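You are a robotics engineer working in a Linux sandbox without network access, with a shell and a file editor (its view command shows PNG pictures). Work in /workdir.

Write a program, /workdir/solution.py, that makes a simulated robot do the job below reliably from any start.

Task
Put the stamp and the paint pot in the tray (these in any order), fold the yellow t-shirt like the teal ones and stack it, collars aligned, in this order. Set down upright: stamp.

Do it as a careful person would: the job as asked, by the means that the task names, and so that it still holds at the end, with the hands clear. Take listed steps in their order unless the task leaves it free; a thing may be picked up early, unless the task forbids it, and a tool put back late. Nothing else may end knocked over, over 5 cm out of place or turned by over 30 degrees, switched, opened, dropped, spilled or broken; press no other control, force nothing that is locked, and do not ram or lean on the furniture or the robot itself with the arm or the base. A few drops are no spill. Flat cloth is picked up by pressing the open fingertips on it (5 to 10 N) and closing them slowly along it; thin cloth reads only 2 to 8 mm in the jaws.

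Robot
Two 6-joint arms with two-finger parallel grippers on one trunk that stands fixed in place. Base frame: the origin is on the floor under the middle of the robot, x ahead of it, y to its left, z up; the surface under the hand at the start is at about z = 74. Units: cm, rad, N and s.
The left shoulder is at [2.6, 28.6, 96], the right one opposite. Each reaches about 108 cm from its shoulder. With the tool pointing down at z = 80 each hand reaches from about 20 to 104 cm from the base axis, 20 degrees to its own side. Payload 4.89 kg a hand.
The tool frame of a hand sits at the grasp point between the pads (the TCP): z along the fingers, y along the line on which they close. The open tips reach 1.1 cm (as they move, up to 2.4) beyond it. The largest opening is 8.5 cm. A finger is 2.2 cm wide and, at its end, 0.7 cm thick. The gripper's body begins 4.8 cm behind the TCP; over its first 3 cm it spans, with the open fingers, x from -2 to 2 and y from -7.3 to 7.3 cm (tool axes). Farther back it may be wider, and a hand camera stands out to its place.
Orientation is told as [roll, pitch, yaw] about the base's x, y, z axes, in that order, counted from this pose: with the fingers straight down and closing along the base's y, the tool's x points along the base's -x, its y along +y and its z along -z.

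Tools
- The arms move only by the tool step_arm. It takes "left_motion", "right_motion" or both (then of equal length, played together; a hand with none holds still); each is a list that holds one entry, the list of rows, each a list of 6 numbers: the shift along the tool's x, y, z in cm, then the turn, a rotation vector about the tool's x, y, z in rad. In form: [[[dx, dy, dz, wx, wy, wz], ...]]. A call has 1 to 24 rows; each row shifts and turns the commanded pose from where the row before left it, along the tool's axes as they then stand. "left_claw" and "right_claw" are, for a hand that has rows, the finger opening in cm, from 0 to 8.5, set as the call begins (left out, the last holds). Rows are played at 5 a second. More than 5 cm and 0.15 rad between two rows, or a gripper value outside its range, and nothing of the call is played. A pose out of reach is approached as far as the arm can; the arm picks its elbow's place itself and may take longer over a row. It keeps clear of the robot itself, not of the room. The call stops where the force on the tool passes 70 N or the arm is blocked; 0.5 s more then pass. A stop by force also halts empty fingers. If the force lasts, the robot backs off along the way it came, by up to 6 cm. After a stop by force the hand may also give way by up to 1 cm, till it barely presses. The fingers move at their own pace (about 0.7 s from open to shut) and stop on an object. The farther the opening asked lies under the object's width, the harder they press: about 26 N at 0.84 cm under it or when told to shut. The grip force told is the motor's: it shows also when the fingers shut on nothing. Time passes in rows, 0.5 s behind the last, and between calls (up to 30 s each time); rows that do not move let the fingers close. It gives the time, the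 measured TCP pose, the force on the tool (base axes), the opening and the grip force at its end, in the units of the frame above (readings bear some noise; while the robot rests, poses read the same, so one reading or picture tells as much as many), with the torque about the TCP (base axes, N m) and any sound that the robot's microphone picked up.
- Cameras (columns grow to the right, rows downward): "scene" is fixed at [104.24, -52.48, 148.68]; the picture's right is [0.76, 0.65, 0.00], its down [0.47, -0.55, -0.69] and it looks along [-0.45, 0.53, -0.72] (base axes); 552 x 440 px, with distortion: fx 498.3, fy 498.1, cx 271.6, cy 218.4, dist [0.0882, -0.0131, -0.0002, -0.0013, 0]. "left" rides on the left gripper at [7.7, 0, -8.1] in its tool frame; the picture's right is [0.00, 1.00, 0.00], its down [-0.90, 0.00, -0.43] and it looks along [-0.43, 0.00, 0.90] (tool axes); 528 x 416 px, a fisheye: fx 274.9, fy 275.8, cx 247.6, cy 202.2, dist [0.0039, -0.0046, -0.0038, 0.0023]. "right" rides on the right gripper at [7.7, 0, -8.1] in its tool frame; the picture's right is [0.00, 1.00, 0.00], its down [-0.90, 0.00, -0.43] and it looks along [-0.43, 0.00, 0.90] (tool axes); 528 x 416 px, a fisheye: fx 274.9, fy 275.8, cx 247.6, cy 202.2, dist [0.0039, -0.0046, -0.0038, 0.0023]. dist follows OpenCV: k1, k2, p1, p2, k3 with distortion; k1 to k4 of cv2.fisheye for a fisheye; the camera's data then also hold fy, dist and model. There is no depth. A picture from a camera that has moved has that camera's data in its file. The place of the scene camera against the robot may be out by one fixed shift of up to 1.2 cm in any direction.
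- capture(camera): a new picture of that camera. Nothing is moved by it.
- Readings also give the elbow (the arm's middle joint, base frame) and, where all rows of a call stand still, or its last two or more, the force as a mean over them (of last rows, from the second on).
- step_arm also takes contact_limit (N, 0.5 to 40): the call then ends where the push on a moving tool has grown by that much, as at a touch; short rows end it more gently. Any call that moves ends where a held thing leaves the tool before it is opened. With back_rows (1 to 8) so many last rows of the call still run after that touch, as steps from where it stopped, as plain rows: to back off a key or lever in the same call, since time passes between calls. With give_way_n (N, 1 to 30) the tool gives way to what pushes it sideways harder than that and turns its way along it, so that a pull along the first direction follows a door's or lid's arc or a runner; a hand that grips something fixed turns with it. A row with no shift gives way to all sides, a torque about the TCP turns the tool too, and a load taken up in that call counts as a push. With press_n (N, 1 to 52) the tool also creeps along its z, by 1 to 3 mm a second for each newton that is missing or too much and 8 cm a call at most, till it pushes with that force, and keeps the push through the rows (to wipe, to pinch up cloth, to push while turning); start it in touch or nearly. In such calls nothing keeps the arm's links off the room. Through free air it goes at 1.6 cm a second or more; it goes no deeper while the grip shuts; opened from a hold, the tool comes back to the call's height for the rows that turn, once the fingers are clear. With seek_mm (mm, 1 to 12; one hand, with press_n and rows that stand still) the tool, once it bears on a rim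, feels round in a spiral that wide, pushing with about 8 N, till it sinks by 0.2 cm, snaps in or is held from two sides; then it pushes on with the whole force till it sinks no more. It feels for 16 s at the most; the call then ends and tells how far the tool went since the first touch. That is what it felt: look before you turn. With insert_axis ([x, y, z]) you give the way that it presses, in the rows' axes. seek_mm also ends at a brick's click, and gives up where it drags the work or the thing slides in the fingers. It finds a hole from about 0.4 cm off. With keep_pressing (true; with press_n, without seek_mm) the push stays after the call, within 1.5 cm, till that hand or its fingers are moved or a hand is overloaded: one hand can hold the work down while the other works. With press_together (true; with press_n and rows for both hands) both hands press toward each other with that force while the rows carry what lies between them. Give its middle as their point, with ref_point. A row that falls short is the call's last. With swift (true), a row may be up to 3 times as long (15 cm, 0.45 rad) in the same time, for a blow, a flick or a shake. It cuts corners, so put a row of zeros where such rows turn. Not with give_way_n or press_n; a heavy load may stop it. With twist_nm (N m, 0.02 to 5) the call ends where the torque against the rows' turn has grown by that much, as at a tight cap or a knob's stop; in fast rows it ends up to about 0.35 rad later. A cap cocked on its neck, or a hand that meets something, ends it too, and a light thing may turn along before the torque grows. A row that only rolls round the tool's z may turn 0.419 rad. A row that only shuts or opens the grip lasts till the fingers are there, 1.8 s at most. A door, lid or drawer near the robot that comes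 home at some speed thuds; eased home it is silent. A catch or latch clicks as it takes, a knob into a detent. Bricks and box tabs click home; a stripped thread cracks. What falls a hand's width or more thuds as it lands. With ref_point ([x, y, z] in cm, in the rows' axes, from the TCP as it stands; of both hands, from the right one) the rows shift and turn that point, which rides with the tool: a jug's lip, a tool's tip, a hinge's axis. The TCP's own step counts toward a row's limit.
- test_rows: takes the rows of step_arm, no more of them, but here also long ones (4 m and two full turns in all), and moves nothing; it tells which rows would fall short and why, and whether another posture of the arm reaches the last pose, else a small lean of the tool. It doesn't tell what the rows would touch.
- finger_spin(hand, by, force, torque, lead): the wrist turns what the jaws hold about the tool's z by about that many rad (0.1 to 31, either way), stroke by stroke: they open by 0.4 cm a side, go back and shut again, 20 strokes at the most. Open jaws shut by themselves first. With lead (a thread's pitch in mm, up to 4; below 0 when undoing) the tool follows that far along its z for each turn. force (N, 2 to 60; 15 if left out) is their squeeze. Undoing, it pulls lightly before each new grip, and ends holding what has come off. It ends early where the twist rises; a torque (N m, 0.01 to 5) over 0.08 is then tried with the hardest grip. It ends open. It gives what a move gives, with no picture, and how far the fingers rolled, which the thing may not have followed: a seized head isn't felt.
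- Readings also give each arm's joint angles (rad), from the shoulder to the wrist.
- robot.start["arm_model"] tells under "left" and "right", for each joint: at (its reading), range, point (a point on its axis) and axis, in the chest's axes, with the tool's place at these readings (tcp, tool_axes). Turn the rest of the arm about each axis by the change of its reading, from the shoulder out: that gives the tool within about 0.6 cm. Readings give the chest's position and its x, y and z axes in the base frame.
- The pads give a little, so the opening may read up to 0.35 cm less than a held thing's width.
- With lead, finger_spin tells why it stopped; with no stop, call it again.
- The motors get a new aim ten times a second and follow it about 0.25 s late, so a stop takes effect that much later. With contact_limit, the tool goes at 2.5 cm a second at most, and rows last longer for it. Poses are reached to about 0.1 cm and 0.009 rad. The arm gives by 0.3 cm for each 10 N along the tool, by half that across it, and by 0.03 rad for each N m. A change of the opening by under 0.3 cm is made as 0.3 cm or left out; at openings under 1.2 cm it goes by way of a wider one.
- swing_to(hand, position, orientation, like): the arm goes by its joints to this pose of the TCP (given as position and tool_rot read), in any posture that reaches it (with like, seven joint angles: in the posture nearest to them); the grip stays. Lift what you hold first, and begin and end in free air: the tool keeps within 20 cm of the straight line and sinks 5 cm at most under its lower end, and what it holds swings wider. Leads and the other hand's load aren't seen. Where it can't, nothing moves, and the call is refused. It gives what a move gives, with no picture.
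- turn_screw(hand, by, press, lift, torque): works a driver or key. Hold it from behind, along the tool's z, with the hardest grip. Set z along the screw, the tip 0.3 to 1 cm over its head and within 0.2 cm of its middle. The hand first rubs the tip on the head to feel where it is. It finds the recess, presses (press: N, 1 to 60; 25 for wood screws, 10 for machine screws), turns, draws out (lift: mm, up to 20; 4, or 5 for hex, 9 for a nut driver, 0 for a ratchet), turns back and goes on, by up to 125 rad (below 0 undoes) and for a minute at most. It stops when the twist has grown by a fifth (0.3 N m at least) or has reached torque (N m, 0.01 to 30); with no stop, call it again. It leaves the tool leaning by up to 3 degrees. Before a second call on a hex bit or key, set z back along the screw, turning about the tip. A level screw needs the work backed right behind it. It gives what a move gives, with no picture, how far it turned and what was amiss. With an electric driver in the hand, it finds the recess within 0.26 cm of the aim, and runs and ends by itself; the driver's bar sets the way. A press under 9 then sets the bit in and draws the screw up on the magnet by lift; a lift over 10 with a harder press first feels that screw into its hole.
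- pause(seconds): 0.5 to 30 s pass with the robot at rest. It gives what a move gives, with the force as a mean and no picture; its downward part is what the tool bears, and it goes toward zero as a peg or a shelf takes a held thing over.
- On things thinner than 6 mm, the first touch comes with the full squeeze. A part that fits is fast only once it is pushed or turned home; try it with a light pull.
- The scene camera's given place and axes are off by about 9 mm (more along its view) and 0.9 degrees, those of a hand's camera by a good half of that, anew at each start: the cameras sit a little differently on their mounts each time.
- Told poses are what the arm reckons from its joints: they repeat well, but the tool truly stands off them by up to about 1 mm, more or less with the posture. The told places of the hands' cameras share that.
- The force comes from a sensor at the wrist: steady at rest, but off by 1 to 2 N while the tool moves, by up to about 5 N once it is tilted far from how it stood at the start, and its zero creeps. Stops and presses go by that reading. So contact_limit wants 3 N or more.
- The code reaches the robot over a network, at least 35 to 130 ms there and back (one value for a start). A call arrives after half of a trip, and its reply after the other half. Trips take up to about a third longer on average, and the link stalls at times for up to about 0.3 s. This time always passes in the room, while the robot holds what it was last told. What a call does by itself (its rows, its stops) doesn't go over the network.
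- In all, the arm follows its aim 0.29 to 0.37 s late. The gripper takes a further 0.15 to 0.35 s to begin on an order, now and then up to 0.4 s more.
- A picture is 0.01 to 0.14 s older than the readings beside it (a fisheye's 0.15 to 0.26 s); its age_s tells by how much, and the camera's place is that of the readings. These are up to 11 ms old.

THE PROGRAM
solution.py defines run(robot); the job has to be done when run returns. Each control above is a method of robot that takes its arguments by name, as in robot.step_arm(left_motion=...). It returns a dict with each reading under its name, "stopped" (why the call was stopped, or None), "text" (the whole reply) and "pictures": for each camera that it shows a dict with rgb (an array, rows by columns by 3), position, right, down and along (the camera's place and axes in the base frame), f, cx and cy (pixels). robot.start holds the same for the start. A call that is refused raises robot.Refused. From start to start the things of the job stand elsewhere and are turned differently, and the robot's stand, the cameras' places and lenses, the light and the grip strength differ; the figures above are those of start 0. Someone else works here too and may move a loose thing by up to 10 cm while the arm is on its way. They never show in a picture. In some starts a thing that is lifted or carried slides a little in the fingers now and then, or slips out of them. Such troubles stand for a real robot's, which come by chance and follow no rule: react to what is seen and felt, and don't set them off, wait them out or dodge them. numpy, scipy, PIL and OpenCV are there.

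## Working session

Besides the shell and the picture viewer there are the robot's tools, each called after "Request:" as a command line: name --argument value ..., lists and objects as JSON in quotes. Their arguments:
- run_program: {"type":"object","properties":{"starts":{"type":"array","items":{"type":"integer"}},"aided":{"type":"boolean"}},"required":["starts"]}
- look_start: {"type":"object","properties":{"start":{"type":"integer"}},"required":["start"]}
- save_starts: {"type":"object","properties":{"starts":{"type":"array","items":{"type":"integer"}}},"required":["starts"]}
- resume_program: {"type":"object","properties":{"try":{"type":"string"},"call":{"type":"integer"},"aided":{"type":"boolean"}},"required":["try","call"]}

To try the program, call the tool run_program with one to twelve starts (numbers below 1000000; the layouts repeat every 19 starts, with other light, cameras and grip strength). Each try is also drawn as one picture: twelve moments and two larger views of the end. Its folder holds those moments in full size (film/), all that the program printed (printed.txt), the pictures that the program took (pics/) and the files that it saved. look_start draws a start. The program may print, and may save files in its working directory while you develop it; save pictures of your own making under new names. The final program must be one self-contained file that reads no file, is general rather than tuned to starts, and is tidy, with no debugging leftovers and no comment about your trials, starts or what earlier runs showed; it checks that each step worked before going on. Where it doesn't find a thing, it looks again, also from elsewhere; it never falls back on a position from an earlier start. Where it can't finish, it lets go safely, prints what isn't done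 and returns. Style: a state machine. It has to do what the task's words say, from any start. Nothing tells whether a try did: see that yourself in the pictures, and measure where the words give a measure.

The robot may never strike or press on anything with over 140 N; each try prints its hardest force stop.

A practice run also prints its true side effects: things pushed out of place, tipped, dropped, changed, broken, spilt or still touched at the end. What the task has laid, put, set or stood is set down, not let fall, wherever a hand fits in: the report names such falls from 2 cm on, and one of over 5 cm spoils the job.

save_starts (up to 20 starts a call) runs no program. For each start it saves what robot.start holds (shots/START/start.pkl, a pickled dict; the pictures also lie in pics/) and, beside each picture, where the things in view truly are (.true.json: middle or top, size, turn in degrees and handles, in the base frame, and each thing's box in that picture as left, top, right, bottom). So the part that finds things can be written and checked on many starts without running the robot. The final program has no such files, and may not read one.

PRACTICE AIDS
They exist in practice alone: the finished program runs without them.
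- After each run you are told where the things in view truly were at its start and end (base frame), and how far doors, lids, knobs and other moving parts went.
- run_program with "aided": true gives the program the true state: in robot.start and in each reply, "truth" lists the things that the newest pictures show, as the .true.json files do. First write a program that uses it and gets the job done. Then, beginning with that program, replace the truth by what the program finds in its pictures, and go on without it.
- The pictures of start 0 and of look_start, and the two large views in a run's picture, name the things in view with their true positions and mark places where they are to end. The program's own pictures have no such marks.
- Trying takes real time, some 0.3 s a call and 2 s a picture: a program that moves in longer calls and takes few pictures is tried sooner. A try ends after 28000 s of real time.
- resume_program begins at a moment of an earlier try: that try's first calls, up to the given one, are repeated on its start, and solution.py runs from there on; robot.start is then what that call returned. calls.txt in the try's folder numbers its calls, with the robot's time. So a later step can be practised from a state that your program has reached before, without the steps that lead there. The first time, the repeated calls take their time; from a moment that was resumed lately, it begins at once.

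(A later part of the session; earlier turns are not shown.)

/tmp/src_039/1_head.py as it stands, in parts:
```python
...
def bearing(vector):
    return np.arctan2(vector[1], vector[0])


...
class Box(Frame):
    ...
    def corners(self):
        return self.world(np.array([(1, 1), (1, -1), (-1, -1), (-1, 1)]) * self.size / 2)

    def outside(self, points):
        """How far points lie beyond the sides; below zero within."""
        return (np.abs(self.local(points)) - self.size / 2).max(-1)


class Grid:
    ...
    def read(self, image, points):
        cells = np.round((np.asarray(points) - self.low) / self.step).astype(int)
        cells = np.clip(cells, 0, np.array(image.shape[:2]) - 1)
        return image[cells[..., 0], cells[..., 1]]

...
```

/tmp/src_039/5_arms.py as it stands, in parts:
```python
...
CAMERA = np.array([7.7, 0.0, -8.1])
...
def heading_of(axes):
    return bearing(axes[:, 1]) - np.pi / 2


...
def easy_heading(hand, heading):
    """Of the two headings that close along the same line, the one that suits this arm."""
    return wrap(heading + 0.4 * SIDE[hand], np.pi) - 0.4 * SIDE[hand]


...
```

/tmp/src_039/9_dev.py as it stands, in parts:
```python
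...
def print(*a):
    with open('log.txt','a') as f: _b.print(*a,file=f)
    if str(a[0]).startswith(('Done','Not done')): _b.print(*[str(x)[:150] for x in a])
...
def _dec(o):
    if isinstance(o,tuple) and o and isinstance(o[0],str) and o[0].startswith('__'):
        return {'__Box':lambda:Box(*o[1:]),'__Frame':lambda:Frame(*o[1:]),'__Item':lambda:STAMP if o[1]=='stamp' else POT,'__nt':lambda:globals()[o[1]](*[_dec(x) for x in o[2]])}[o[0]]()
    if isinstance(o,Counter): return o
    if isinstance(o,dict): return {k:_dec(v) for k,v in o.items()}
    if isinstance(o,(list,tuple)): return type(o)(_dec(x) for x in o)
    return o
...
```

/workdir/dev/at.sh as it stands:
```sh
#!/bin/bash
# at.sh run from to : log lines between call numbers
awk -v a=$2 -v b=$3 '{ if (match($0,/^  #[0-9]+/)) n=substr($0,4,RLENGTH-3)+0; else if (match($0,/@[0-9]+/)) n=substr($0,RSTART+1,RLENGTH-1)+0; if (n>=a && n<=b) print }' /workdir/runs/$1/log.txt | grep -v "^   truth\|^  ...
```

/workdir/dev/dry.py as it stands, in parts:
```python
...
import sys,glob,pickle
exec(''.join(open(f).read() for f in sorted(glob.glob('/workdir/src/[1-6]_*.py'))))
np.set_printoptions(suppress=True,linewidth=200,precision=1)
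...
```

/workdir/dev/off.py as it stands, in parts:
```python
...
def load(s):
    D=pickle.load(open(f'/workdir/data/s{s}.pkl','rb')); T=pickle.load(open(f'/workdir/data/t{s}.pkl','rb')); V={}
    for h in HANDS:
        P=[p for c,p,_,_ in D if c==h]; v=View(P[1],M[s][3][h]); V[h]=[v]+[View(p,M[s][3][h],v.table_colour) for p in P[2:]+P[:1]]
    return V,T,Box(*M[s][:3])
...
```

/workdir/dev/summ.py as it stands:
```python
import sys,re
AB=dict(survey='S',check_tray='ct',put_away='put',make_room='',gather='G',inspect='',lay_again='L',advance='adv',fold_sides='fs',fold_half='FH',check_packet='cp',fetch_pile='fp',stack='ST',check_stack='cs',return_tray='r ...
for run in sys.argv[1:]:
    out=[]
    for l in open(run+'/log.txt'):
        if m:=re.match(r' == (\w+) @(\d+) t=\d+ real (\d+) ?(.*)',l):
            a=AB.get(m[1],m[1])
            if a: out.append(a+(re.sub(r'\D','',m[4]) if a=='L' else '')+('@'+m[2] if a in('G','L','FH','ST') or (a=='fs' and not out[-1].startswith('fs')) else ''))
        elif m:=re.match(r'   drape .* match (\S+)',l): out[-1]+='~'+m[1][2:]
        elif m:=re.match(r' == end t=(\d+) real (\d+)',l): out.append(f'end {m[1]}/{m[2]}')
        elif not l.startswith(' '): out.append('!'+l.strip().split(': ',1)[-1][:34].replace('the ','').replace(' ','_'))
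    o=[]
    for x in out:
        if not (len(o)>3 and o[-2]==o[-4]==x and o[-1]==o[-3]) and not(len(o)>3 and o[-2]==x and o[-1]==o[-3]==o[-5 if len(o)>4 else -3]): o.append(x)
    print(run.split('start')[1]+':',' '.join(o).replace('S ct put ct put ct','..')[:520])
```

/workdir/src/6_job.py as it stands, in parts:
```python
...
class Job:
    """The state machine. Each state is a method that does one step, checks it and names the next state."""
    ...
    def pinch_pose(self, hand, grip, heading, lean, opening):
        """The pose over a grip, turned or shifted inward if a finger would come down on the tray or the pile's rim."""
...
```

```bash
cd /workdir && sed -n 390,770p src/6_job.py
```

```text
            self.tray_home = tray.origin if self.tray_home is None else self.tray_home
            way = max([*tray.axes, *-tray.axes], key=lambda axis: axis[1])
            self.push_tray(way / way[1] * shift)
            self.see_tray()
            return "make_room"
        most = tray.min() - ROOM
        self.middle = np.clip(0.0, least, most) if least < most else (least + most) / 2
        return "gather"

    # ------------------------------------------------------------ handling cloth

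    def pinch_pose(self, hand, grip, heading, lean, opening):
        """The pose over a grip, turned or shifted inward if a finger would come down on the tray or the pile's rim."""
        changes = product(np.arange(0, 3.3, 0.8), (0, 0.5, -0.5, 1.0, -1.0, 1.5, -1.5))
        for shift, swing in sorted(changes, key=lambda change: change[0] + abs(change[1])):
            place = grip.place + shift * grip.inward
            on_pile = self.pile.outside(place) < 0
            point = at(place, (PILE_TOP if on_pile else TABLE) + PINCH_HEIGHT)
            pose = level_pose(hand, point, easy_heading(hand, heading + swing) if swing else heading, lean)
            if pose is None:
                continue
            fingers = Box(place, heading_of(pose.axes), (2.2, opening + 1.8)).corners()
            from_pile = self.pile.outside(fingers)
            if self.tray.outside(fingers).min() > 0.7 and (from_pile.max() < 0 if on_pile else from_pile.min() > 1.3):
                return pose
        raise Setback(f"the {hand} hand cannot get at the cloth at {grip.place.round()}")

    def pinch(self, grips, headings, opening=4.0):
        """Pinch cloth with these hands; one that comes up empty tries again farther in."""
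        arms, leans = self.arms, dict.fromkeys(HANDS, 0.0)
        places = {hand: grips[hand].place if hand in grips else arms.aim[hand].point[:2] for hand in HANDS}
        near, clearance, arm = crossing(places)
        staggered = abs(places["left"][0] - places["right"][0]) > 6
        if staggered and clearance < 17 and (len(grips) == 2 or arms.holds(OTHER[near])):
            headings, leans[near] = {**headings, near: arm - 1.15 * SIDE[near]}, 0.4
        for attempt in range(3):
            poses = {hand: self.pinch_pose(hand, Grip(place + 0.8 * attempt * inward, inward), headings[hand], leans[hand],
                                           opening + attempt / 2) for hand, (place, inward) in grips.items()}
            if attempt:
                arms.stay(grips, opening + attempt / 2)
                arms.move({hand: [arms.aim[hand].point + 3 * UP, Pose(pose.point + 3 * UP, pose.axes), pose]
                           for hand, pose in poses.items()})
            else:
                self.travel({hand: [pose] for hand, pose in poses.items()}, opening)
            arms.stay(grips, rows=3, press_n=7)
            arms.stay(grips, 0, press_n=7)
            grips = {hand: grip for hand, grip in grips.items() if not arms.pinches(hand)}
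            if not grips:
                return
        raise Setback("the fingers do not get hold of the cloth")

    def carry(self, ways, **options):
        """Move hands of which some hold cloth, and see that they still do."""
        holding = [hand for hand in HANDS if self.arms.pinches(hand)]
        self.arms.move(ways, **options)
        if not all(map(self.arms.pinches, holding)):
            raise Setback("the cloth slipped out")

    def release(self, brushes, opening=3.0):
        """Open the fingers and brush on a little, which flattens the ridge that they pinched up."""
        self.arms.stay(brushes, opening)
        ways = {}
        for hand, brush in brushes.items():
            start = self.arms.aim[hand]
            end = start.point + at(brush, 0.6)
            end = end if reaches(hand, end - at(brush, 0) / 2, start.axes) else start.point
            ways[hand] = [end, end - 4 * start.axes[:, 2]]
        self.arms.move(ways, step=2)

    def shift_shirt(self):
        """Take the shirt by its middle, off the pile if it lies there, and lay it down between pile and tray."""
        cloth = self.see_cloth((self.edge + 24, (self.middle + self.pile.origin[1]) / 2), z=TABLE + 3)
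        grip = cloth.grip(partial(cloth.grid.read, cloth.depth))
        if grip is None:
            raise Setback("no part of the shirt is within reach")
        hand = "left" if grip.place[1] > 0 else "right"
        self.pinch({hand: grip}, {hand: 0.0})
        self.carry({hand: [free_pose(hand, self.arms.aim[hand].point + 12 * UP)]})
        self.middle = np.clip((self.pile.corners()[:, 1].max() + self.tray.corners()[:, 1].min()) / 2, 0, 15)
        self.let_go()
        return "make_room"

    def gather(self):
        """Take a tip of the shirt, then twice the tip that trails farthest from it, and lay it out."""
        cloth = self.see_cloth((self.edge + 24, self.middle - 6), z=TABLE + 1.5)
        centre = cloth.points.mean(0)

        def merit(places):
            reachable = places[:, 0] < np.array([max(farthest(hand, y) for hand in HANDS) - 3 for y in places[:, 1]])
            crowding = np.maximum(0, 7 - np.minimum(self.pile.outside(places), self.tray.outside(places)))
            return np.where(reachable, length(places - centre) - 2 * crowding, -np.inf)

        grip = cloth.grip(merit, 1.6)
        if grip is None:
            raise Setback("no part of the shirt is within reach")
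        hand = "left" if grip.place[1] > 0 else "right"
        self.pinch({hand: grip}, {hand: 0.0})
        self.take_trailing_tip(OTHER[hand])
        self.arms.stay([hand], 6.0)
        self.take_trailing_tip(hand)
        self.tips = None
        return self.lay_out({hand: 0.0 for hand in HANDS})

    def take_trailing_tip(self, hand):
        """Let the shirt hang from the other hand, draw it out over the table, and pinch the tip that trails."""
        holder = OTHER[hand]
        foot = np.array([self.edge + 11, self.middle])
        way = [at((self.arms.aim[holder].point[:2] + foot) / 2, TABLE + 28), at(foot, TABLE + 56)]
        for aside, height in ((16, 22), (22, 12)):
            above = foot + (22, aside * SIDE[holder])
            self.carry({holder: [free_pose(holder, point) for point in (*way, at(above, TABLE + height))],
                        hand: [self.parking(hand, self.middle + 6 * SIDE[hand])]})
            cloth = Cloth(self.look(hand, foot + (0, 8 * SIDE[hand]), 15, 42), self.table, CLOTH_LEVEL)
            grip = cloth.grip(lambda p: np.where((p - above) @ (foot - above) > 0, length(p - above), -np.inf), 1.4)
            if grip and can_hold({holder: above, hand: grip.place}):
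                return self.pinch({hand: grip}, {hand: 0.0})
            way = []
        raise Setback("no tip of the shirt trails far enough from the hand")

    def lay_out(self, headings):
        """Hang the shirt from both hands, stretch it, and draw it over the table's edge till it lies."""
        arms, edge = self.arms, self.edge
        span = length(np.subtract(*TIPS[list(self.tips)])) if self.tips else 58
        half = min(length(arms.aim["left"].point - arms.aim["right"].point) / 2 - 1.5, span / 2 - 3.5, 21)

        def abreast(stations, half):
            return {hand: [free_pose(hand, (x, self.middle + SIDE[hand] * half, z), headings[hand])
                           for x, z in stations] for hand in HANDS}

        start = np.mean([arms.aim[hand].point[0] for hand in HANDS])
        ways = abreast([((start + edge + 12) / 2, TABLE + 26), (edge + 7, TABLE + 50)], half)
        self.carry({hand: [arms.aim[hand].point - 4 * arms.aim[hand].axes[:, 2], *ways[hand]] for hand in HANDS})
        self.carry({hand: [arms.aim[hand].point + (0, SIDE[hand] * (span / 2 + 1 - half), 0)] for hand in HANDS},
                   step=1, contact_limit=3)
        half = (arms.aim["left"].point[1] - arms.aim["right"].point[1]) / 2 - 0.9
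        reach = min(farthest(hand, self.middle + SIDE[hand] * half) for hand in HANDS)
        if self.tips == BY_HEM:
            end = min(reach - 3, edge + SHIRT_LENGTH + 2)
        elif self.tips == BY_SLEEVES:
            end = min(reach - 1, edge + 43)
        else:  # a tip that is let go here is to be taken again
            end = min(reach - 1, np.clip(reach - 5, edge + 34, edge + 39))
        beside = [(end, self.middle + side * half) for side in (1, -1)]
        low = TABLE + (3.3 if min(self.pile.outside(beside).min(), self.tray.outside(beside).min()) > 3.5 else 6.5)
        self.carry(abreast([(edge - 10, TABLE + 46), (edge - 10, TABLE + 14), (edge + 12, TABLE + 9),
                            (end - 1, low + 1.7), (end, low)], half))
        self.laid_from = [arms.aim[hand].point[:2] for hand in HANDS]
        self.release({hand: np.array([1.0, SIDE[hand]]) for hand in HANDS}, 2.5)
        return "inspect"

    def inspect(self):
        """Recognise how the shirt lies, and choose the two tips that bring it nearest to flat and face down."""
        cloth = self.see_cloth((self.edge + 22, self.middle))
        drape, match = recognise(cloth, *self.laid_from)
        if match < 0.82:
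            return "gather"
        drape = drape.right_way_up(cloth, self.tips)
        held = drape.held_tips()
        by_hem = held == dict(zip(BY_HEM, (0, 1)))
        if by_hem and match > 0.86 and cloth.lies_flat():
            self.body, self.side_folds = None, 0
            return "fold_sides"
        grips = drape.grips(cloth)
        choices = [tips for tips in LAYS_TO_GO if set(tips) <= set(grips) and tuple(held.get(tip) for tip in tips) != (0, 1)
                   and can_hold({hand: grips[tip].place for hand, tip in zip(HANDS, tips)})]
        if not choices:
            return "gather"
        self.tips = min(choices, key=lambda tips: LAYS_TO_GO[tips] + 0.5 * held.keys().isdisjoint(tips))
        self.grips = {hand: grips[tip] for hand, tip in zip(HANDS, self.tips)}
        return "lay_again"

    def lay_again(self):
        """Pinch the two chosen tips and lay the shirt out from them."""
        line = bearing(self.grips["left"].place - self.grips["right"].place)
        self.pinch(self.grips, {hand: easy_heading(hand, line) for hand in HANDS})
        swing = wrap(np.pi / 2 - line)
        return self.lay_out({hand: np.clip(wrap(heading_of(self.arms.aim[hand].axes)) + swing, -1.7, 1.7) for hand in HANDS})

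    # ------------------------------------------------------------ folding

    def slide(self, cloth, way):
        """Slide the shirt along its middle line under the open fingertips, pressing as far ahead as they reach."""
        arms, frame = self.arms, self.body
        reach = min(farthest(hand, self.middle + 9 * SIDE[hand]) for hand in HANDS) - 1.5 - frame.origin[0]
        along = min(reach - max(way, 0), SHIRT_LENGTH - 9) if way > 0 else self.edge + 2.5 - way - frame.origin[0]
        sides = dict(zip(HANDS[::-1], cloth.sides(frame, [along])[0]))
        poses = {hand: level_pose(hand, at(frame.world((along + max(way, 0), SIDE[hand] * max(8, abs(sides[hand]) - 4))),
                                           TABLE + PINCH_HEIGHT), frame.angle) for hand in HANDS}
        if None in poses.values():
            raise Setback("the shirt is out of reach")
        self.travel({hand: [Pose(point - at(max(way, 0) * frame.axes[0], 0), axes)] for hand, (point, axes) in poses.items()}, 3.0)
        arms.stay(HANDS, rows=5, press_n=7)
        arms.move({hand: [arms.aim[hand].point + at(way * frame.axes[0], -0.1)] for hand in HANDS}, step=1)

    def fold_in(self, hand, grip, crease):
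        """Turn the cloth at a grip over the line that runs at `crease` beside the shirt's middle line."""
        frame = self.body
        along, across = frame.local(grip.place) * (1, SIDE[hand])
        goal = frame.world((along, SIDE[hand] * min(2 * crease - across, crease - 3)))
        goal[0] = min(goal[0], farthest(hand, goal[1]) + 1)
        self.pinch({hand: grip}, {hand: frame.angle})
        start = self.arms.aim[hand]
        way = arc(start.point + 0.5 * UP, at(goal, TABLE + 3.5), min(0.7 * abs(across - crease) + 1.5, 9.0))
        self.carry({hand: [free_pose(hand, point, heading_of(start.axes)) for point in way]}, step=3)
        self.release({hand: -SIDE[hand] * frame.axes[1]})

    def fold_sides(self):
        """Narrow the shirt to the pile's width, sleeves first, sliding it to where each fold can be made."""
        cloth = self.see_cloth((self.edge + 25, self.middle))
        frame = self.body = cloth.from_hem(self.body or cloth.body_frame(WAIST))
        crease = FOLDED[1] / 2 - 0.2
        self.side_folds += 1
        if self.side_folds > 9:
            raise Setback("the sides of the shirt do not stay folded")
        sleeves = cloth.flaps(frame, -9, 21, crease, 0.0)
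        corners = cloth.flaps(frame, 38, 60, crease, 0.35)
        overhang = self.edge - frame.origin[0]
        spare = min(farthest(hand, self.middle + 17 * SIDE[hand]) for hand in HANDS) + 3.5 - frame.origin[0] - SHIRT_LENGTH
        too_far = max((grip.place[0] - farthest(hand, grip.place[1]) for hand, grip in corners.items()), default=0)
        if sleeves and min(overhang - 2, spare) > 2:
            self.slide(cloth, min(overhang + 1.5, spare))
        elif not sleeves and too_far > 0.5:
            self.slide(cloth, -too_far - 2)
        elif sleeves or corners:
            for hand, grip in (sleeves or corners).items():
                self.fold_in(hand, grip, crease + (0.1 if sleeves else 1.0))
        elif overhang > 0.5:
            self.slide(cloth, min(overhang + 1.5, 14))
        else:
            return "fold_half"
        return "fold_sides"

    def fold_half(self):
        """Take the strip by its shoulders, draw it taut, and lay the shoulders over on the hem."""
        arms = self.arms
        cloth = self.see_cloth((self.edge + 25, self.middle))
        frame = cloth.body_frame(np.arange(8, 44, 2.0))
        headings = {hand: frame.angle - SIDE[hand] * np.pi / 2 for hand in HANDS}
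        local = frame.local(cloth.points)
        collar = np.percentile(local[:, 0], 0.3)
        middle = np.percentile(local[local[:, 0] < collar + 8, 1], (1, 99)).mean()
        grips = {}
        for hand in HANDS:
            across = middle + SHOULDER * SIDE[hand]
            rim = np.percentile(local[np.abs(local[:, 1] - across) < 1, 0], 0.5)
            grips[hand] = Grip(frame.world((max(rim + 1.35, self.edge + 2.4 - frame.origin[0]), across)), frame.axes[0])
        self.pinch(grips, headings, 4.0)
        drawn = Frame(frame.world((self.edge + 28 - SHIRT_LENGTH - frame.origin[0], 0)), frame.angle)
        starts = {hand: drawn.world((frame.local(arms.aim[hand].point[:2])[0] + 1.7, SHOULDER * SIDE[hand]))
                  for hand in HANDS}

        landing = SHIRT_LENGTH + 1.3 * collar + 1.4 - np.mean([drawn.local(start)[0] for start in starts.values()])

        def way_over(hand, strip):
            end = strip.world((landing, SHOULDER * SIDE[hand]))
            return [free_pose(hand, point, headings[hand])
                    for point in arc(at(starts[hand], TABLE + 4.5), at(end, TABLE + 4.3), 15, 8)]

        self.carry({hand: [arms.aim[hand].point + at(-2 * frame.axes[0], 2), at(starts[hand], TABLE + 4.5),
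                           *way_over(hand, drawn)[:4]] for hand in HANDS}, step=3.5, rest=2)
        stations = np.arange(35, 44.1, 1.5)
        sides = [Cloth(self.view(hand), self.table, CLOTH_LEVEL).sides(drawn, stations)[:, i]
                 for i, hand in enumerate(HANDS[::-1])]
        drift = np.clip(np.mean(sides), -4, 4)  # uneven grips let the drawn strip swing aside
        print("   drift", np.round(sides, 1).tolist(), cloth.sides(frame, stations).T.round(1).tolist())
        strip = Frame(drawn.world((0, -0.1 * drift)), drawn.angle + drift / 36)
        self.carry({hand: way_over(hand, strip)[4:] for hand in HANDS}, step=3.5)
        self.release({hand: 3 * strip.axes[0] for hand in HANDS})
        return "check_packet"

    # ------------------------------------------------------------ stacking

    def see_packet(self, centre, surface, angle):
        """Measure the folded shirt; tells whether it is neat, print up and of the pile's size."""
        cloth = self.see_cloth(centre, 18, 45, surface + 1.5)
        if not cloth.face_up or Box.around(cloth.points).size.max() > 33:
            self.packet = None
            return False
        packet, stray = cloth.packet(angle)
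        along, across = packet.local(cloth.print.mean(0))
        faults = (np.abs(packet.size - FOLDED).max() / 1.9, stray / 1.3, (1 - cloth.area / packet.size.prod()) / 0.045,
                  abs(across) / 1.5, (PRINT[0] - (packet.size[0] / 2 - along)) / 1.8)
        print("   packet", packet.origin, packet.size, round(np.degrees(packet.angle)), "size/stray/fill/centre/collar", np.round(faults, 2).tolist())
        # the more often it has been folded, and once it has passed, the less it takes to pass
        leeway = 0.85 + 0.15 * self.visits["fold_half"] + 0.15 * (self.packet is not None)
        self.packet = packet if max(faults) < leeway else None
        return self.packet is not None

    def check_packet(self):
        return "fetch_pile" if self.see_packet((self.edge + 17, self.middle), TABLE, 0.0) else "make_room"

    def fetch_pile(self):
        """Push the pile toward the middle till both hands reach it."""
        pile = self.see_pile()
        goal = self.pile_in_reach()
        print("   pile", pile.origin, np.degrees(pile.angle).round(), "goal", goal.origin, np.degrees(goal.angle).round())
        if length(goal.origin - pile.origin) < 0.5:
            return "stack"
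        self.pile_home = self.pile_home or pile
        self.push_pile(goal)
        return "fetch_pile"

    def stack(self):
        """Scoop up both sides of the folded shirt below its shoulders, and unroll it on the pile, fold first."""
        arms, pile = self.arms, self.pile
        on_pile = pile.outside(self.packet.origin) < 0
        surface = PILE_TOP if on_pile else TABLE
        if not self.see_packet(self.packet.origin, surface, self.packet.angle):
            return "shift_shirt" if on_pile else "make_room"
        packet, raised = self.packet, surface - TABLE
        places = {hand: np.array([HOLD - packet.size[0] / 2, SIDE[hand] * (packet.size[1] / 2 - 0.9)]) for hand in HANDS}
        for lean in np.arange(0, 0.66, 0.05):
            poses = {hand: side_hold(hand, packet, places[hand], raised + 1.5, lean, 0.25) for hand in HANDS}
            if all(reaches(hand, *pose) for hand, pose in poses.items()):
                break
        self.travel({hand: [pose] for hand, pose in poses.items()}, 5.0)
        arms.stay(HANDS, rows=3, press_n=7)
        arms.move({hand: [arms.aim[hand].point - at(SIDE[hand] * packet.axes[1], 0)] for hand in HANDS}, 2.4,
                  step=0.25, press_n=7)
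        arms.stay(HANDS, rows=3, press_n=7)
        arms.stay(HANDS, 0, press_n=7)
        if not all(map(arms.pinches, HANDS)):
            raise Setback("the fingers do not get hold of the folded shirt")
        places = {hand: packet.local((pose.point + FINGERTIPS * pose.axes[:, 2])[:2]) for hand, pose in arms.aim.items()}
        self.carry({hand: [side_hold(hand, frame, places[hand] + (forward, 0), height)
                           for frame, way in ((packet, LIFT), (pile, UNROLL)) for forward, height in way]
                    for hand in HANDS}, step=3)
        arms.stay(HANDS, 2.5)
        arms.move({hand: [arms.aim[hand].point + at(aside * SIDE[hand] * pile.axes[1], up) for aside, up in ((2, 0.3), (3, 4))]
                   for hand in HANDS}, step=1.5)
        return "check_stack"

    def check_stack(self):
        """Measure the shirt against the pile's edges."""
        pile = self.pile
        if not self.see_packet(pile.origin, PILE_TOP, pile.angle):
            return "shift_shirt"
        packet = self.packet
        misses = pile.local(packet.corners()) - pile.local(pile.corners())
        print("   misses", misses.round(1).tolist())
        if np.abs(misses).max() > 2.2:
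            return "stack"
        self.stacked = True
        if self.pile_home is not None:  # from here on the pile is known by the shirt on it
            self.pile_home = Frame(self.pile_home.world(pile.local(packet.origin)), self.pile_home.angle)
        return "return_tray"

    # ------------------------------------------------------------ putting things back

    def return_tray(self):
        """Push the tray back to where it stood."""
        self.shirt_left = True
        if self.tray_home is not None:
            shift = self.tray_home - self.see_tray().origin
            if length(shift) > 2.5:
                way = max([*self.tray.axes, *-self.tray.axes], key=lambda axis: axis @ shift)
                self.push_tray(way * (way @ shift))
                return "return_tray"
        self.tray_home = None
        return "return_pile"

    def return_pile(self):
        """Push the pile back to where it stood."""
        home, pile = self.pile_home, self.pile
        if home is not None:
            if self.stacked:
                seen = Box.around(self.see_cloth(pile.origin, 19, 46, PILE_TOP + 1.5).points, pile.angle)
                self.pile = pile = Box(seen.origin, seen.angle, pile.size)
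            else:
                pile = self.see_pile()
            print("   pile", pile.origin, np.degrees(pile.angle).round(), "home", home.origin, np.degrees(home.angle).round())
            shift = home.origin - pile.origin
            if length(shift) > 2.2 or abs(wrap(home.angle - pile.angle)) > 0.3:
                self.push_pile(home)
                return "return_pile"
        self.pile_home = None
        return "check_tray"


def run(robot):
    Job(robot).run()
```

```bash
cd /workdir && cat src/9_dev.py; cat dev/build.sh; ls dev; ls runs | tail -30
```

```text
# ================================================================ DEV ONLY
import builtins as _b, pickle as _pk, glob as _glob, time as _time, os as _os, traceback as _tb
np.set_printoptions(suppress=True, precision=1, linewidth=200)
def print(*a):
    with open('log.txt','a') as f: _b.print(*a,file=f)
    if str(a[0]).startswith(('Done','Not done')): _b.print(*[str(x)[:150] for x in a])
class _Robot:
    def __init__(s,r): s.r=r; s.start=r.start; s.Refused=r.Refused; s.n=0; s.t=r.start['t']; s.truth=r.start.get('truth')
    def note(s,o):
        s.n+=1; s.t=o.get('t',s.t); s.truth=o.get('truth') or s.truth; return o
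    def capture(s,**k): return s.note(s.r.capture(**k))
    def step_arm(s,**k):
        t=_time.time(); t0=s.t; o=s.note(s.r.step_arm(**k))
        print(f"  #{s.n} [{s.t:.0f} +{s.t-t0:.1f} r{_time.time()-t:.0f}]",*[f"{h[0]} {np.array(o[h+'_position'])} F{np.array(o[h+'_ft_force'])} g{o[h+'_finger_gap']}" for h in HANDS if h+'_motion' in k],*[x for x in k if '_motion' not in x and 'claw' not in x],(o['stopped'] or '')[:90])
        if 'short' in o['text'] or 'ound' in o['text'][-400:]: print('   TEXT',[l[:250] for l in o['text'].split('\n') if 'short' in l or 'ound' in l])
        return o
def _enc(o):
    if isinstance(o,Box): return ('__Box',o.origin,o.angle,o.size)
    if isinstance(o,Frame): return ('__Frame',o.origin,o.angle)
    if isinstance(o,Item): return ('__Item',o.name)
    if hasattr(o,'_fields'): return ('__nt',type(o).__name__,[_enc(x) for x in o])
    if isinstance(o,Counter): return o
    if isinstance(o,dict): return {k:_enc(v) for k,v in o.items()}
    if isinstance(o,(list,tuple)): return type(o)(_enc(x) for x in o)
    return o
def _dec(o):
    if isinstance(o,tuple) and o and isinstance(o[0],str) and o[0].startswith('__'):
        return {'__Box':lambda:Box(*o[1:]),'__Frame':lambda:Frame(*o[1:]),'__Item':lambda:STAMP if o[1]=='stamp' else POT,'__nt':lambda:globals()[o[1]](*[_dec(x) for x in o[2]])}[o[0]]()
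    if isinstance(o,Counter): return o
    if isinstance(o,dict): return {k:_dec(v) for k,v in o.items()}
    if isinstance(o,(list,tuple)): return type(o)(_dec(x) for x in o)
    return o
_D={}
def _draw():
    if 'img' in _D: cv2.imwrite(_D['name'],_D['img'][...,::-1])
def _px(p): return (int((_D['hi'][1]-p[1])/0.16),int((_D['hi'][0]-p[0])/0.16))
_ci=Cloth.__init__
def _cloth(s,view,table,z):
    _ci(s,view,table,z); j=_D['job']; c=(s.points.min(0)+s.points.max(0))/2 if s.area>50 else np.array([80,0]); y=np.clip(c[1],view.place[1]-25,view.place[1]+25)
    _D['hi']=hi=np.array([j.edge+56,y+36]); g=Grid(hi-(62,72),hi,0.16)
    _D['img']=im=np.ascontiguousarray(np.clip(view.sample(view.rgb,at(g.xy,z)),0,255).astype(np.uint8)[::-1,::-1]); _D['name']=f"c{j.robot.n:03d}_{_D['state']}.png"
    for x in range(50,131,10): cv2.putText(im,str(x),(0,_px((x,0))[1]+3),0,.35,(0,0,255))
    for y in range(-80,81,10): cv2.putText(im,'|'+str(y),(_px((0,y))[0]-1,im.shape[0]-4),0,.35,(0,0,255))
    for t in j.robot.truth or []:
        if t['name']=='yellow t-shirt' and 'own_corners' in t:
            for k,p in enumerate(t['own_corners']+[t['neck']]): cv2.circle(im,_px(p),2,[(255,0,0),(255,0,0),(0,0,255),(0,0,255),(0,255,0)][k],-1)
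            print('   truth',{k:t.get(k) for k in('centre','corners','top_z','lies_open')})
            if 'stack' in _D['state'] or 'pile' in _D['state']:
                for p in t['corners']: cv2.circle(im,_px(p),3,(255,255,255),1)
        if 'teal' in t['name'] and ('stack' in _D['state'] or 'pile' in _D['state']):
            print('   teal',t['centre'],t['yaw'],t['size'])
            cv2.polylines(im,[np.array([_px(p) for p in Box(t['centre'][:2],np.radians(t['yaw']),t['size'][:2]).corners()])],True,(255,0,0) if t['centre'][2]>76 else (0,0,255),1)
    print(f"   cloth {_D['name']} area {s.area:.0f} whole {s.whole} print {len(s.print)*.04:.0f} cam {view.place}"); _draw()
Cloth.__init__=_cloth
_rec=recognise
def recognise(cloth,l,r):
    d,m=_rec(cloth,l,r); print(f"   drape {d.held} match {m:.2f} span {length(l-r):.1f}")
    for h in d.halves(): cv2.polylines(_D['img'],[np.array([_px(p) for p in h])],True,(0,90,255),1)
    cv2.putText(_D['img'],f"{m:.2f} up={cloth.face_up}",(30,36),0,.5,(255,255,255)); _draw(); return d,m
class _Job(Job):
    def enter(s,state):
        _D['state']=state; r=s.robot
        _pk.dump(dict(t=s.arms.reading['t'],pos=[s.arms.reading[h+'_position'] for h in HANDS],n=r.n,state=state,aim=_enc(s.arms.aim),opening=s.arms.opening,
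                      job=_enc({k:v for k,v in s.__dict__.items() if k not in('robot','arms')})),open(f'st{r.n:03d}_{state}.pkl','wb'))
        print(f" == {state} @{r.n} t={r.t:.0f} real {_time.time()-_D['t0']:.0f}",s.tips if state=='lay_again' else '')
        if state in _CFG.get('stop',()): return 'done'
        if _time.time()-_D['t0']>_CFG.get('real',1e9) or _os.path.exists('/workdir/STOP'): return 'done'
        return super().enter(state)
    def view(s,hand):
        v=super().view(hand); _pk.dump((v.picture,s.mounts[hand],s.table_colours[hand],s.robot.truth),open(f'v{s.robot.n:03d}.pkl','wb')); return v
    def pinch(s,grips,*a,**k):
        print('   pinch',{h:g.place for h,g in grips.items()})
        if 'img' in _D:
            for h,g in grips.items(): cv2.drawMarker(_D['img'],_px(g.place),(255,0,255) if h=='left' else (0,255,255),0,9,1)
            _draw()
        return super().pinch(grips,*a,**k)
def run(robot):
    r=_Robot(robot); job=_Job(r); _D['job']=job; _D['t0']=_time.time(); state='survey'
    if robot.start['t']>0:
        best=[]
        for f in _glob.glob('/workdir/runs/*/st*.pkl'):
            d=_pk.load(open(f,'rb')); best.append((length(np.ravel(d['pos'])-np.ravel([robot.start[h+'_position'] for h in HANDS]))+abs(d['t']-robot.start['t'])*.3,-_os.path.getmtime(f),f))
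        e,_,f=min(best); d=_pk.load(open(f,'rb')); print('resume',f,round(e,2))
        job.__dict__.update(_dec(d['job'])); job.arms.aim=_dec(d['aim']); job.arms.opening=d['opening']; state=d['state']; r.n=d['n']; job.visits[state]-=1
    try:
        job.run(_CFG.get('state',state))
        if job.stacked:
            _D['state']='final_stack'; job.see_cloth(job.pile.origin,15,36,PILE_TOP+1.5)
            cv2.imwrite('final.png',job.look('right',job.pile.origin,14,19).picture['rgb'][...,::-1]); job.let_go()
    except Exception: print(_tb.format_exc()[-1500:]); _b.print(_tb.format_exc()[-600:])
    print(f" == end t={r.t:.0f} real {_time.time()-_D['t0']:.0f}")
#!/bin/bash
# build.sh 'CFG dict'  -> dev build;  build.sh final -> clean build
cd /workdir
if [ "$1" = final ]; then cat src/[1-8]_*.py > solution.py; else cat src/[1-9]_*.py > solution.py; echo "_CFG=${1:-{\}}" >> solution.py; [ -n "$2" ] && cat $2 >> solution.py; fi
python3 -m py_compile solution.py && python3 -m pyflakes solution.py 2>/dev/null; wc -l solution.py
at.sh
base.py
build.sh
dry.py
ed.py
fa.py
fq.py
fs.py
insp.py
last.sh
layouts.py
lh.sh
montage.py
off.py
sheet.py
summ.py
sv.py
vv.py
x17.py
x17s.py
xhalf.py
xt.py
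032_start24
032_start25
032_start28
032_start30
032_start32
032_start33
032_start34
032_start36
032_start37
033_start1
034_start33
035_start33
036_start33
037_start33
038_start33
039_start38
039_start39
039_start40
039_start42
039_start43
039_start44
039_start47
039_start49
039_start51
039_start52
039_start54
039_start55
040_start54
041_start54
042_start54
```

```bash
cd /workdir && cat dev/insp.py | head -60; nproc; free -g | head -2; python3 dev/summ.py runs/039_*
```

```text
import sys,re,os
exec(''.join(open(f).read() for f in sorted(__import__('glob').glob('/workdir/src/[1-5]_*.py'))))
import pickle,glob,time
np.set_printoptions(suppress=True,linewidth=200,precision=1)
dev=open('/workdir/src/9_dev.py').read(); exec(dev[dev.index('def _dec'):dev.index('_D={}')]); Errand=namedtuple('Errand','a b c d')
ims=[]
for run in sys.argv[1:]:
  for st in sorted(glob.glob(run+'/st*_inspect.pkl')):
    d=pickle.load(open(st,'rb')); J=_dec(d['job']); n=d['n']
    cs=[c for c in sorted(glob.glob(run+'/c*_inspect.png')) if n<int(c[-15:-12])<=n+5]
    if not cs: continue
    k=int(cs[-1][-15:-12]); p,m,c,truth=pickle.load(open(f'{run}/v{k:03d}.pkl','rb')); view=View(p,m,c)
    cloth=Cloth(view,J['table'],TABLE+.5); t=time.time(); dr,mt=recognise(cloth,*J['laid_from']); dr=dr.right_way_up(cloth,J.get('tips'))
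    G=[dr.grips(cloth).get(i) for i in range(4)]; held=dr.held_tips()
    opts=[(LAYS_TO_GO[(a,b)]+.5*held.keys().isdisjoint((a,b)),a,b) for a,b in LAYS_TO_GO if G[a] and G[b] and can_hold(dict(left=G[a].place,right=G[b].place))]
    c=(cloth.points.min(0)+cloth.points.max(0))/2; hi=c+(26,33); S=0.24; g=Grid(hi-(52,66),hi,S)
    im=np.ascontiguousarray(np.clip(view.sample(view.rgb,at(g.xy,TABLE+.5)),0,255).astype(np.uint8)[::-1,::-1]); px=lambda p:(int((hi[1]-p[1])/S),int((hi[0]-p[0])/S))
    for h in dr.halves(): cv2.polylines(im,[np.array([px(p) for p in h])],True,(0,90,255),1)
    for t in truth or []:
        if 'own_corners' in t:
            for i,p in enumerate(t['own_corners']): cv2.circle(im,px(p),3,[(255,0,0),(255,120,120),(0,0,255),(0,200,255)][i],-1)
    for i,gp in enumerate(G):
        if gp: cv2.drawMarker(im,px(gp.place),(0,0,0),0,9,1); cv2.putText(im,str(i),(px(gp.place)[0]+4,px(gp.place)[1]-3),0,.5,(255,255,255))
    cv2.putText(im,f"{run.split('start')[1]}:{k} {mt:.2f} {min(opts) if opts else None}",(3,14),0,.45,(255,255,255))
    print(run[-2:],k,dr.held.ravel(),round(mt,2),'pr',round(len(cloth.print)*.04,1),sorted(opts)[:3])
    held=={3:0,2:1} and cloth.lies_flat(); ims.append(cv2.resize(im,(275,217)))
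while len(ims)%6: ims.append(ims[0]*0)
cv2.imwrite('/workdir/viz/a.png',np.vstack([np.hstack(ims[i:i+6]) for i in range(0,len(ims),6)])[...,::-1])
2
               total        used        free      shared  buff/cache   available
Mem:               3           0           3           0           0           3
38: S ct put ct ct G@43 L30@69 L20@79 L21@89 L31@99 L01@109 L32@119 fs@130 fs fs fs fs FH@166 !left_hand_fell_short_of_its_go G@183 L01@212 L32@222 fs@233 fs fs fs fs FH@282 cp G@295 !no_tip_of_shirt_trails_far_eno G@313 L01@339 !yellow_t-shirt_is_not_folded_a end 823/5427
39: S ct put ct ct G@43 L01@69 L32@79 fs@89 fs fs fs fs FH@131 cp G@145 L32@171 G@181 L32@210 L03@220 L32@230 L01@240 L32@250 fs@260 fs fs fs fs FH@314 cp fp ST@330 cs shift_shirt !yellow_t-shirt_is_not_folded_a end 810/5447
40: S ct put !paint_pot_is_not_between_f ct put ct put G@53 L21@79 L01@89 L32@99 fs@110 fs fs FH@140 cp G@153 G@185 L32@212 L12@223 L02@233 L01@243 L32@253 fs@264 fs fs FH@288 cp fp fp fp ST@315 cs rt rt rp rp ct !Done. end 801/4817
42: S ct put ct ct G@43 L01@69 L32@79 fs@89 fs fs fs FH@117 cp G@131 !no_tip_of_shirt_trails_far_eno G@149 L30@175 L20@185 L21@195 L31@205 L01@215 !a_move_was_stopped:_stopped_in_row G@218 L30@245 L31@255 L01@265 L32@275 fs@285 fs fs fs fs FH@321 cp G@338 !no_tip_of_shirt_trails_far_eno !yellow_t-shirt_is_not_folded_a end 848/5568
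43: S ct put ct ct G@43 L03@69 L02@79 L01@89 L32@99 fs@110 fs fs FH@134 cp fp fp fp ST@161 cs rt rt rp rp ct !Done. end 457/2545
44: S ct put ct ct G@43 L01@69 L32@79 fs@89 fs fs fs FH@117 cp fp ST@132 cs rt rp rp rp ct !Done. end 354/1966
47: S ct put ct ct G@43 L30@69 L31@79 L01@89 L32@99 L02@110 L01@120 L32@131 fs@142 fs fs fs fs FH@190 cp G@207 L32@233 L20@244 L21@254 L31@264 L01@274 L32@285 fs@296 fs fs fs fs FH@360 cp !yellow_t-shirt_is_not_folded_a end 877/5465
49: S ct put ct ct G@43 L21@69 L31@79 L01@89 L32@100 fs@110 fs fs fs fs FH@173 cp G@186 !no_tip_of_shirt_trails_far_eno G@204 L01@233 L32@244 fs@254 fs fs fs fs FH@308 cp fp fp fp fp !pile_is_not_seen fp fp !pile_is_not_seen fp !pile_is_not_seen !pile_is_not_seen fp !pile_is_not_seen fp fp !pile_is_not_seen fp !pile_is_not_seen !Giving_up_'fetch_pile'_after_12_at rt rt rp !pile_is_not_seen rp !pile_is_not_seen !pile_is_not_seen rp !pile_is_not_seen rp rp !pile_is_not_seen rp !pile_is_not_seen !pile_is_not_seen rp !pile
51: S ct put ct ct G@43 L32@69 G@79 L12@105 G@115 L12@141 L31@152 L32@162 G@172 L12@198 G@208 G@237 G@266 !yellow_t-shirt_is_not_folded_a end 757/5422
52: S ct put ct !paint_pot_is_not_between_f ct put ct G@45 L01@71 L32@81 fs@92 fs fs fs FH@120 cp fp fp fp ST@147 cs rt rp rp ct !Done. end 374/2058
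54: S ct put ct ct G@43 L30@69 L20@79 L21@89 L31@99 L01@109 L32@119 fs@130 fs FH@146 cp G@159 !no_tip_of_shirt_trails_far_eno G@177 L03@206 L02@216 L01@226 L32@236 fs@247 fs fs fs fs FH@283 cp G@296 L01@322 L32@332 fs@343 fs fs !yellow_t-shirt_is_not_folded_a end 841/5424
55: S ct put !stamp_touched_down_too_high ct put ct put G@49 L01@75 L32@85 fs@95 fs fs fs FH@125 cp fp ST@140 cs rt rp ct !Done. end 354/2079
```

View /workdir/viz/a.png

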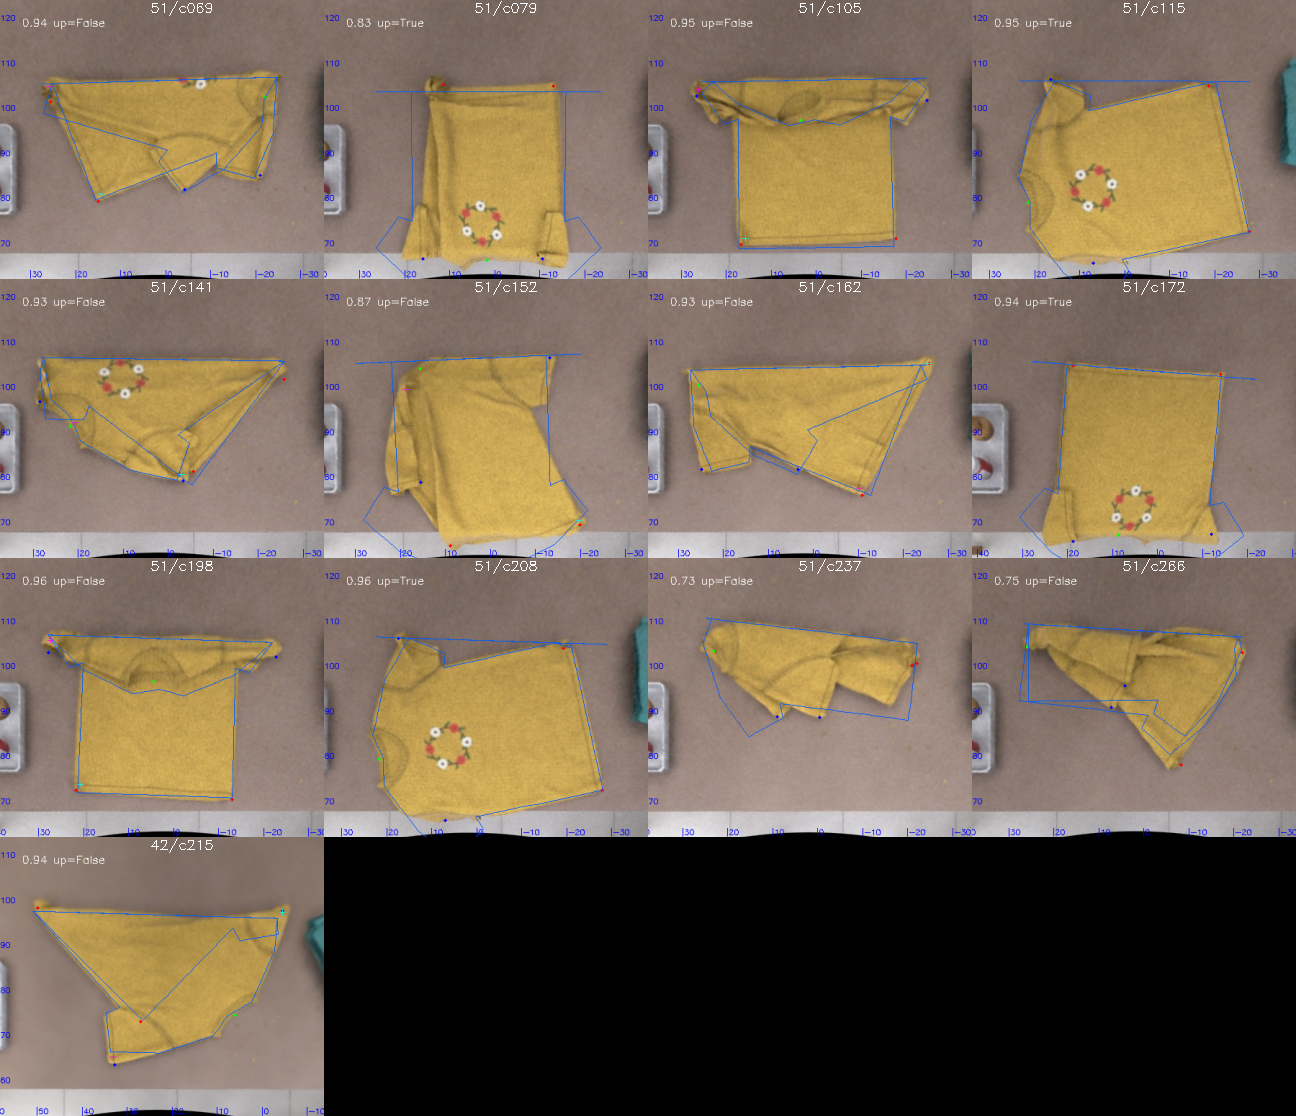

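```bash
cd /workdir && sed -i 's/; ims.append(cv2.resize/\n    ims.append(cv2.resize/; s/    held=={3:0,2:1} and cloth.lies_flat()//' dev/insp.py && sed -i "s/'pr',round(len(cloth.print)\*.04,1),sorted(opts)\[:3\])/'pr',round(len(cloth.print)*.04,1),sorted(opts)[:3],{i:g.place.round().tolist() for i,g in enumerate(G) if g})/" dev/insp.py && python3 dev/insp.py runs/039_start51; grep -n "==\|stopped" runs/039_start42/log.txt | sed -n 18,26p; dev/at.sh 039_start42 215 219 F
```

```text
51 69 [47.3 10.3  0.  -5.7] 0.94 pr 0.0 [(0.0, 3, 2), (2.0, 3, 1), (3.0, 3, 0)] {0: [83.0, -3.0], 1: [85.0, -20.0], 2: [81.0, 14.0], 3: [105.0, 26.0]}
51 79 [ 47.3 -17.2  47.3  17.2] 0.83 pr 11.8 [(5.0, 2, 3)] {2: [105.0, 14.0], 3: [104.0, -13.0]}
51 105 [ 10.1 -22.4  10.1  22.4] 0.95 pr 0.0 [(3.0, 1, 2), (3.0, 3, 0), (4.0, 1, 3)] {0: [105.0, -23.0], 1: [104.0, 26.0], 2: [71.0, 16.0], 3: [72.0, -16.0]}
51 115 [ 12.5 -25.   47.3 -17.2] 0.95 pr 14.0 [] {1: [106.0, 16.0], 2: [103.0, -19.0], 3: [74.0, -26.0]}
51 141 [  3.9 -14.3  47.3  17.2] 0.93 pr 8.5 [(3.5, 1, 2), (4.0, 1, 3), (5.0, 2, 3)] {1: [92.0, 21.0], 2: [81.0, -3.0], 3: [104.0, -24.0]}
51 152 [ 47.3   6.9  47.3 -17.2] 0.87 pr 0.0 [(2.5, 3, 1)] {1: [70.0, -20.0], 2: [106.0, -13.0], 3: [100.0, 19.0]}
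51 162 [  0.    5.7  47.3 -13.8] 0.93 pr 0.0 [(0.0, 3, 2), (2.0, 0, 2), (3.5, 0, 3)] {0: [82.0, 23.0], 2: [105.0, -25.0], 3: [78.0, -10.0]}
51 172 [ 47.3 -13.8  47.3  17.2] 0.94 pr 12.4 [(5.0, 2, 3)] {2: [104.0, 19.0], 3: [102.0, -13.0]}
51 198 [ 12.5 -25.   12.5  25. ] 0.96 pr 0.0 [(3.0, 1, 2), (3.0, 3, 0), (4.0, 1, 3)] {0: [104.0, -22.0], 1: [106.0, 27.0], 2: [74.0, 21.0], 3: [72.0, -12.0]}
51 208 [ 12.5 -25.   43.7 -17.2] 0.96 pr 13.8 [] {1: [106.0, 17.0], 2: [103.0, -20.0], 3: [74.0, -27.0]}
51 237 [ 1.2 -0.  47.3 -0. ] 0.73 pr 0.0 [] {}
51 266 [47.3 -0.   0.6 -2.9] 0.75 pr 0.0 [] {0: [79.0, -6.0]}
101: == inspect @87 t=197 real 1014 
108: == fold_sides @89 t=201 real 1022 
115: == fold_sides @94 t=210 real 1058 
134: == fold_sides @109 t=240 real 1260 
141: == fold_sides @114 t=251 real 1318 
146: == fold_half @117 t=256 real 1347 
164: == check_packet @129 t=282 real 1637 
169: == make_room @131 t=286 real 1657 
170: == gather @131 t=286 real 1657 
 == lay_again @215 t=508 real 3527 (0, 1)
 pinch {'left': array([65.2, 33.]), 'right': array([97.3, -4.6])}
 #216 l [65.2 33. 77.2] F[0.3 0.6 -0.6] g4.03 r [97. -4.6 76.6] F[1.8 -0.9 0.3] g4.03 stopped in row 13 (right hand): the force on the tool passed its limit at 70 N (the 
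lay_again: a move was stopped: stopped in row 13 (right hand): the force on the tool passed its limit at 70 N (the readings are from after the stop); the commanded pose i
 #217 l [55.9 55.4 106.] F[-0.3 0.5 -0.4] g4.03 
 #218 r [55.8 -19.9 105.9] F[0.2 0.2 -0.4] g4.03 
 == make_room @218 t=518 real 3567 
 == gather @218 t=518 real 3567 
 #219 l [67.5 15.4 121.9] F[0.7 0.4 -0.4] g8.47 r [55.9 -19.9 106.] F[-0.1 0.2 -0.3] g4.03 
 pinch {'left': array([97.6, 48.2])}
```

```bash
cd /workdir && cat dev/off.py | head -30; cat > /tmp/t42.py <<'E'
exec(''.join(open(f).read() for f in sorted(__import__('glob').glob('/workdir/src/[1-6]_*.py'))))
import pickle
np.set_printoptions(suppress=True,linewidth=200,precision=1)
dev=open('/workdir/src/9_dev.py').read(); exec(dev[dev.index('def _dec'):dev.index('_D={}')])
d=pickle.load(open('/workdir/runs/039_start42/st215_lay_again.pkl','rb')); J=_dec(d['job'])
j=Job.__new__(Job); j.__dict__.update(J)
g=j.grips; line=bearing(g['left'].place-g['right'].place)
p=j.pinch_pose('right',g['right'],easy_heading('right',line),0,4.0)
print(p.point,np.degrees(heading_of(p.axes)),np.arccos(-p.axes[2,2]))
cam=p.point+p.axes@CAMERA; print(cam,j.pile.outside(cam[:2]),j.pile.corners())
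E
python3 /tmp/t42.py; grep -n "^216\|^ *216" runs/039_start42/calls.txt | cut -c1-600; ls runs/039_start42 | grep -v "pkl\|^c[0-9]"
```

```text
import pickle,sys,time,glob
import numpy as np
exec(''.join(open(f).read() for f in sorted(glob.glob('/workdir/src/[1-4]_*.py'))))
np.set_printoptions(suppress=True,linewidth=200,precision=2)
M=pickle.load(open('/workdir/data/cal.pkl','rb'))
def load(s):
    D=pickle.load(open(f'/workdir/data/s{s}.pkl','rb')); T=pickle.load(open(f'/workdir/data/t{s}.pkl','rb')); V={}
    for h in HANDS:
        P=[p for c,p,_,_ in D if c==h]; v=View(P[1],M[s][3][h]); V[h]=[v]+[View(p,M[s][3][h],v.table_colour) for p in P[2:]+P[:1]]
    return V,T,Box(*M[s][:3])
PAL={'table':(90,70,60),'white':(255,255,255),'yellow':(255,255,0),'teal':(0,200,200),'red':(255,0,0),'wood':(255,130,0)}
def classes(v):
    im=np.zeros(v.rgb.shape,np.uint8)
    for k,c in PAL.items(): im[v.mask(k)]=c
    return im
def show(rows,out='/workdir/viz/a.png'): cv2.imwrite(out,np.vstack([np.hstack(r) for r in rows])[...,::-1])
[97.3 -4.6 76.9] -11.561966423968531 0.42000000000000004
[87.2 -2.5 81.2] 8.049563805337105 [[ 94.   -8.6]
 [101.1 -28.9]
 [ 78.3 -36.9]
 [ 71.2 -16.6]]
216:216 512.0 s step_arm
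calls.txt
film
film.png
log.txt
pics
printed.txt
solution.py
```

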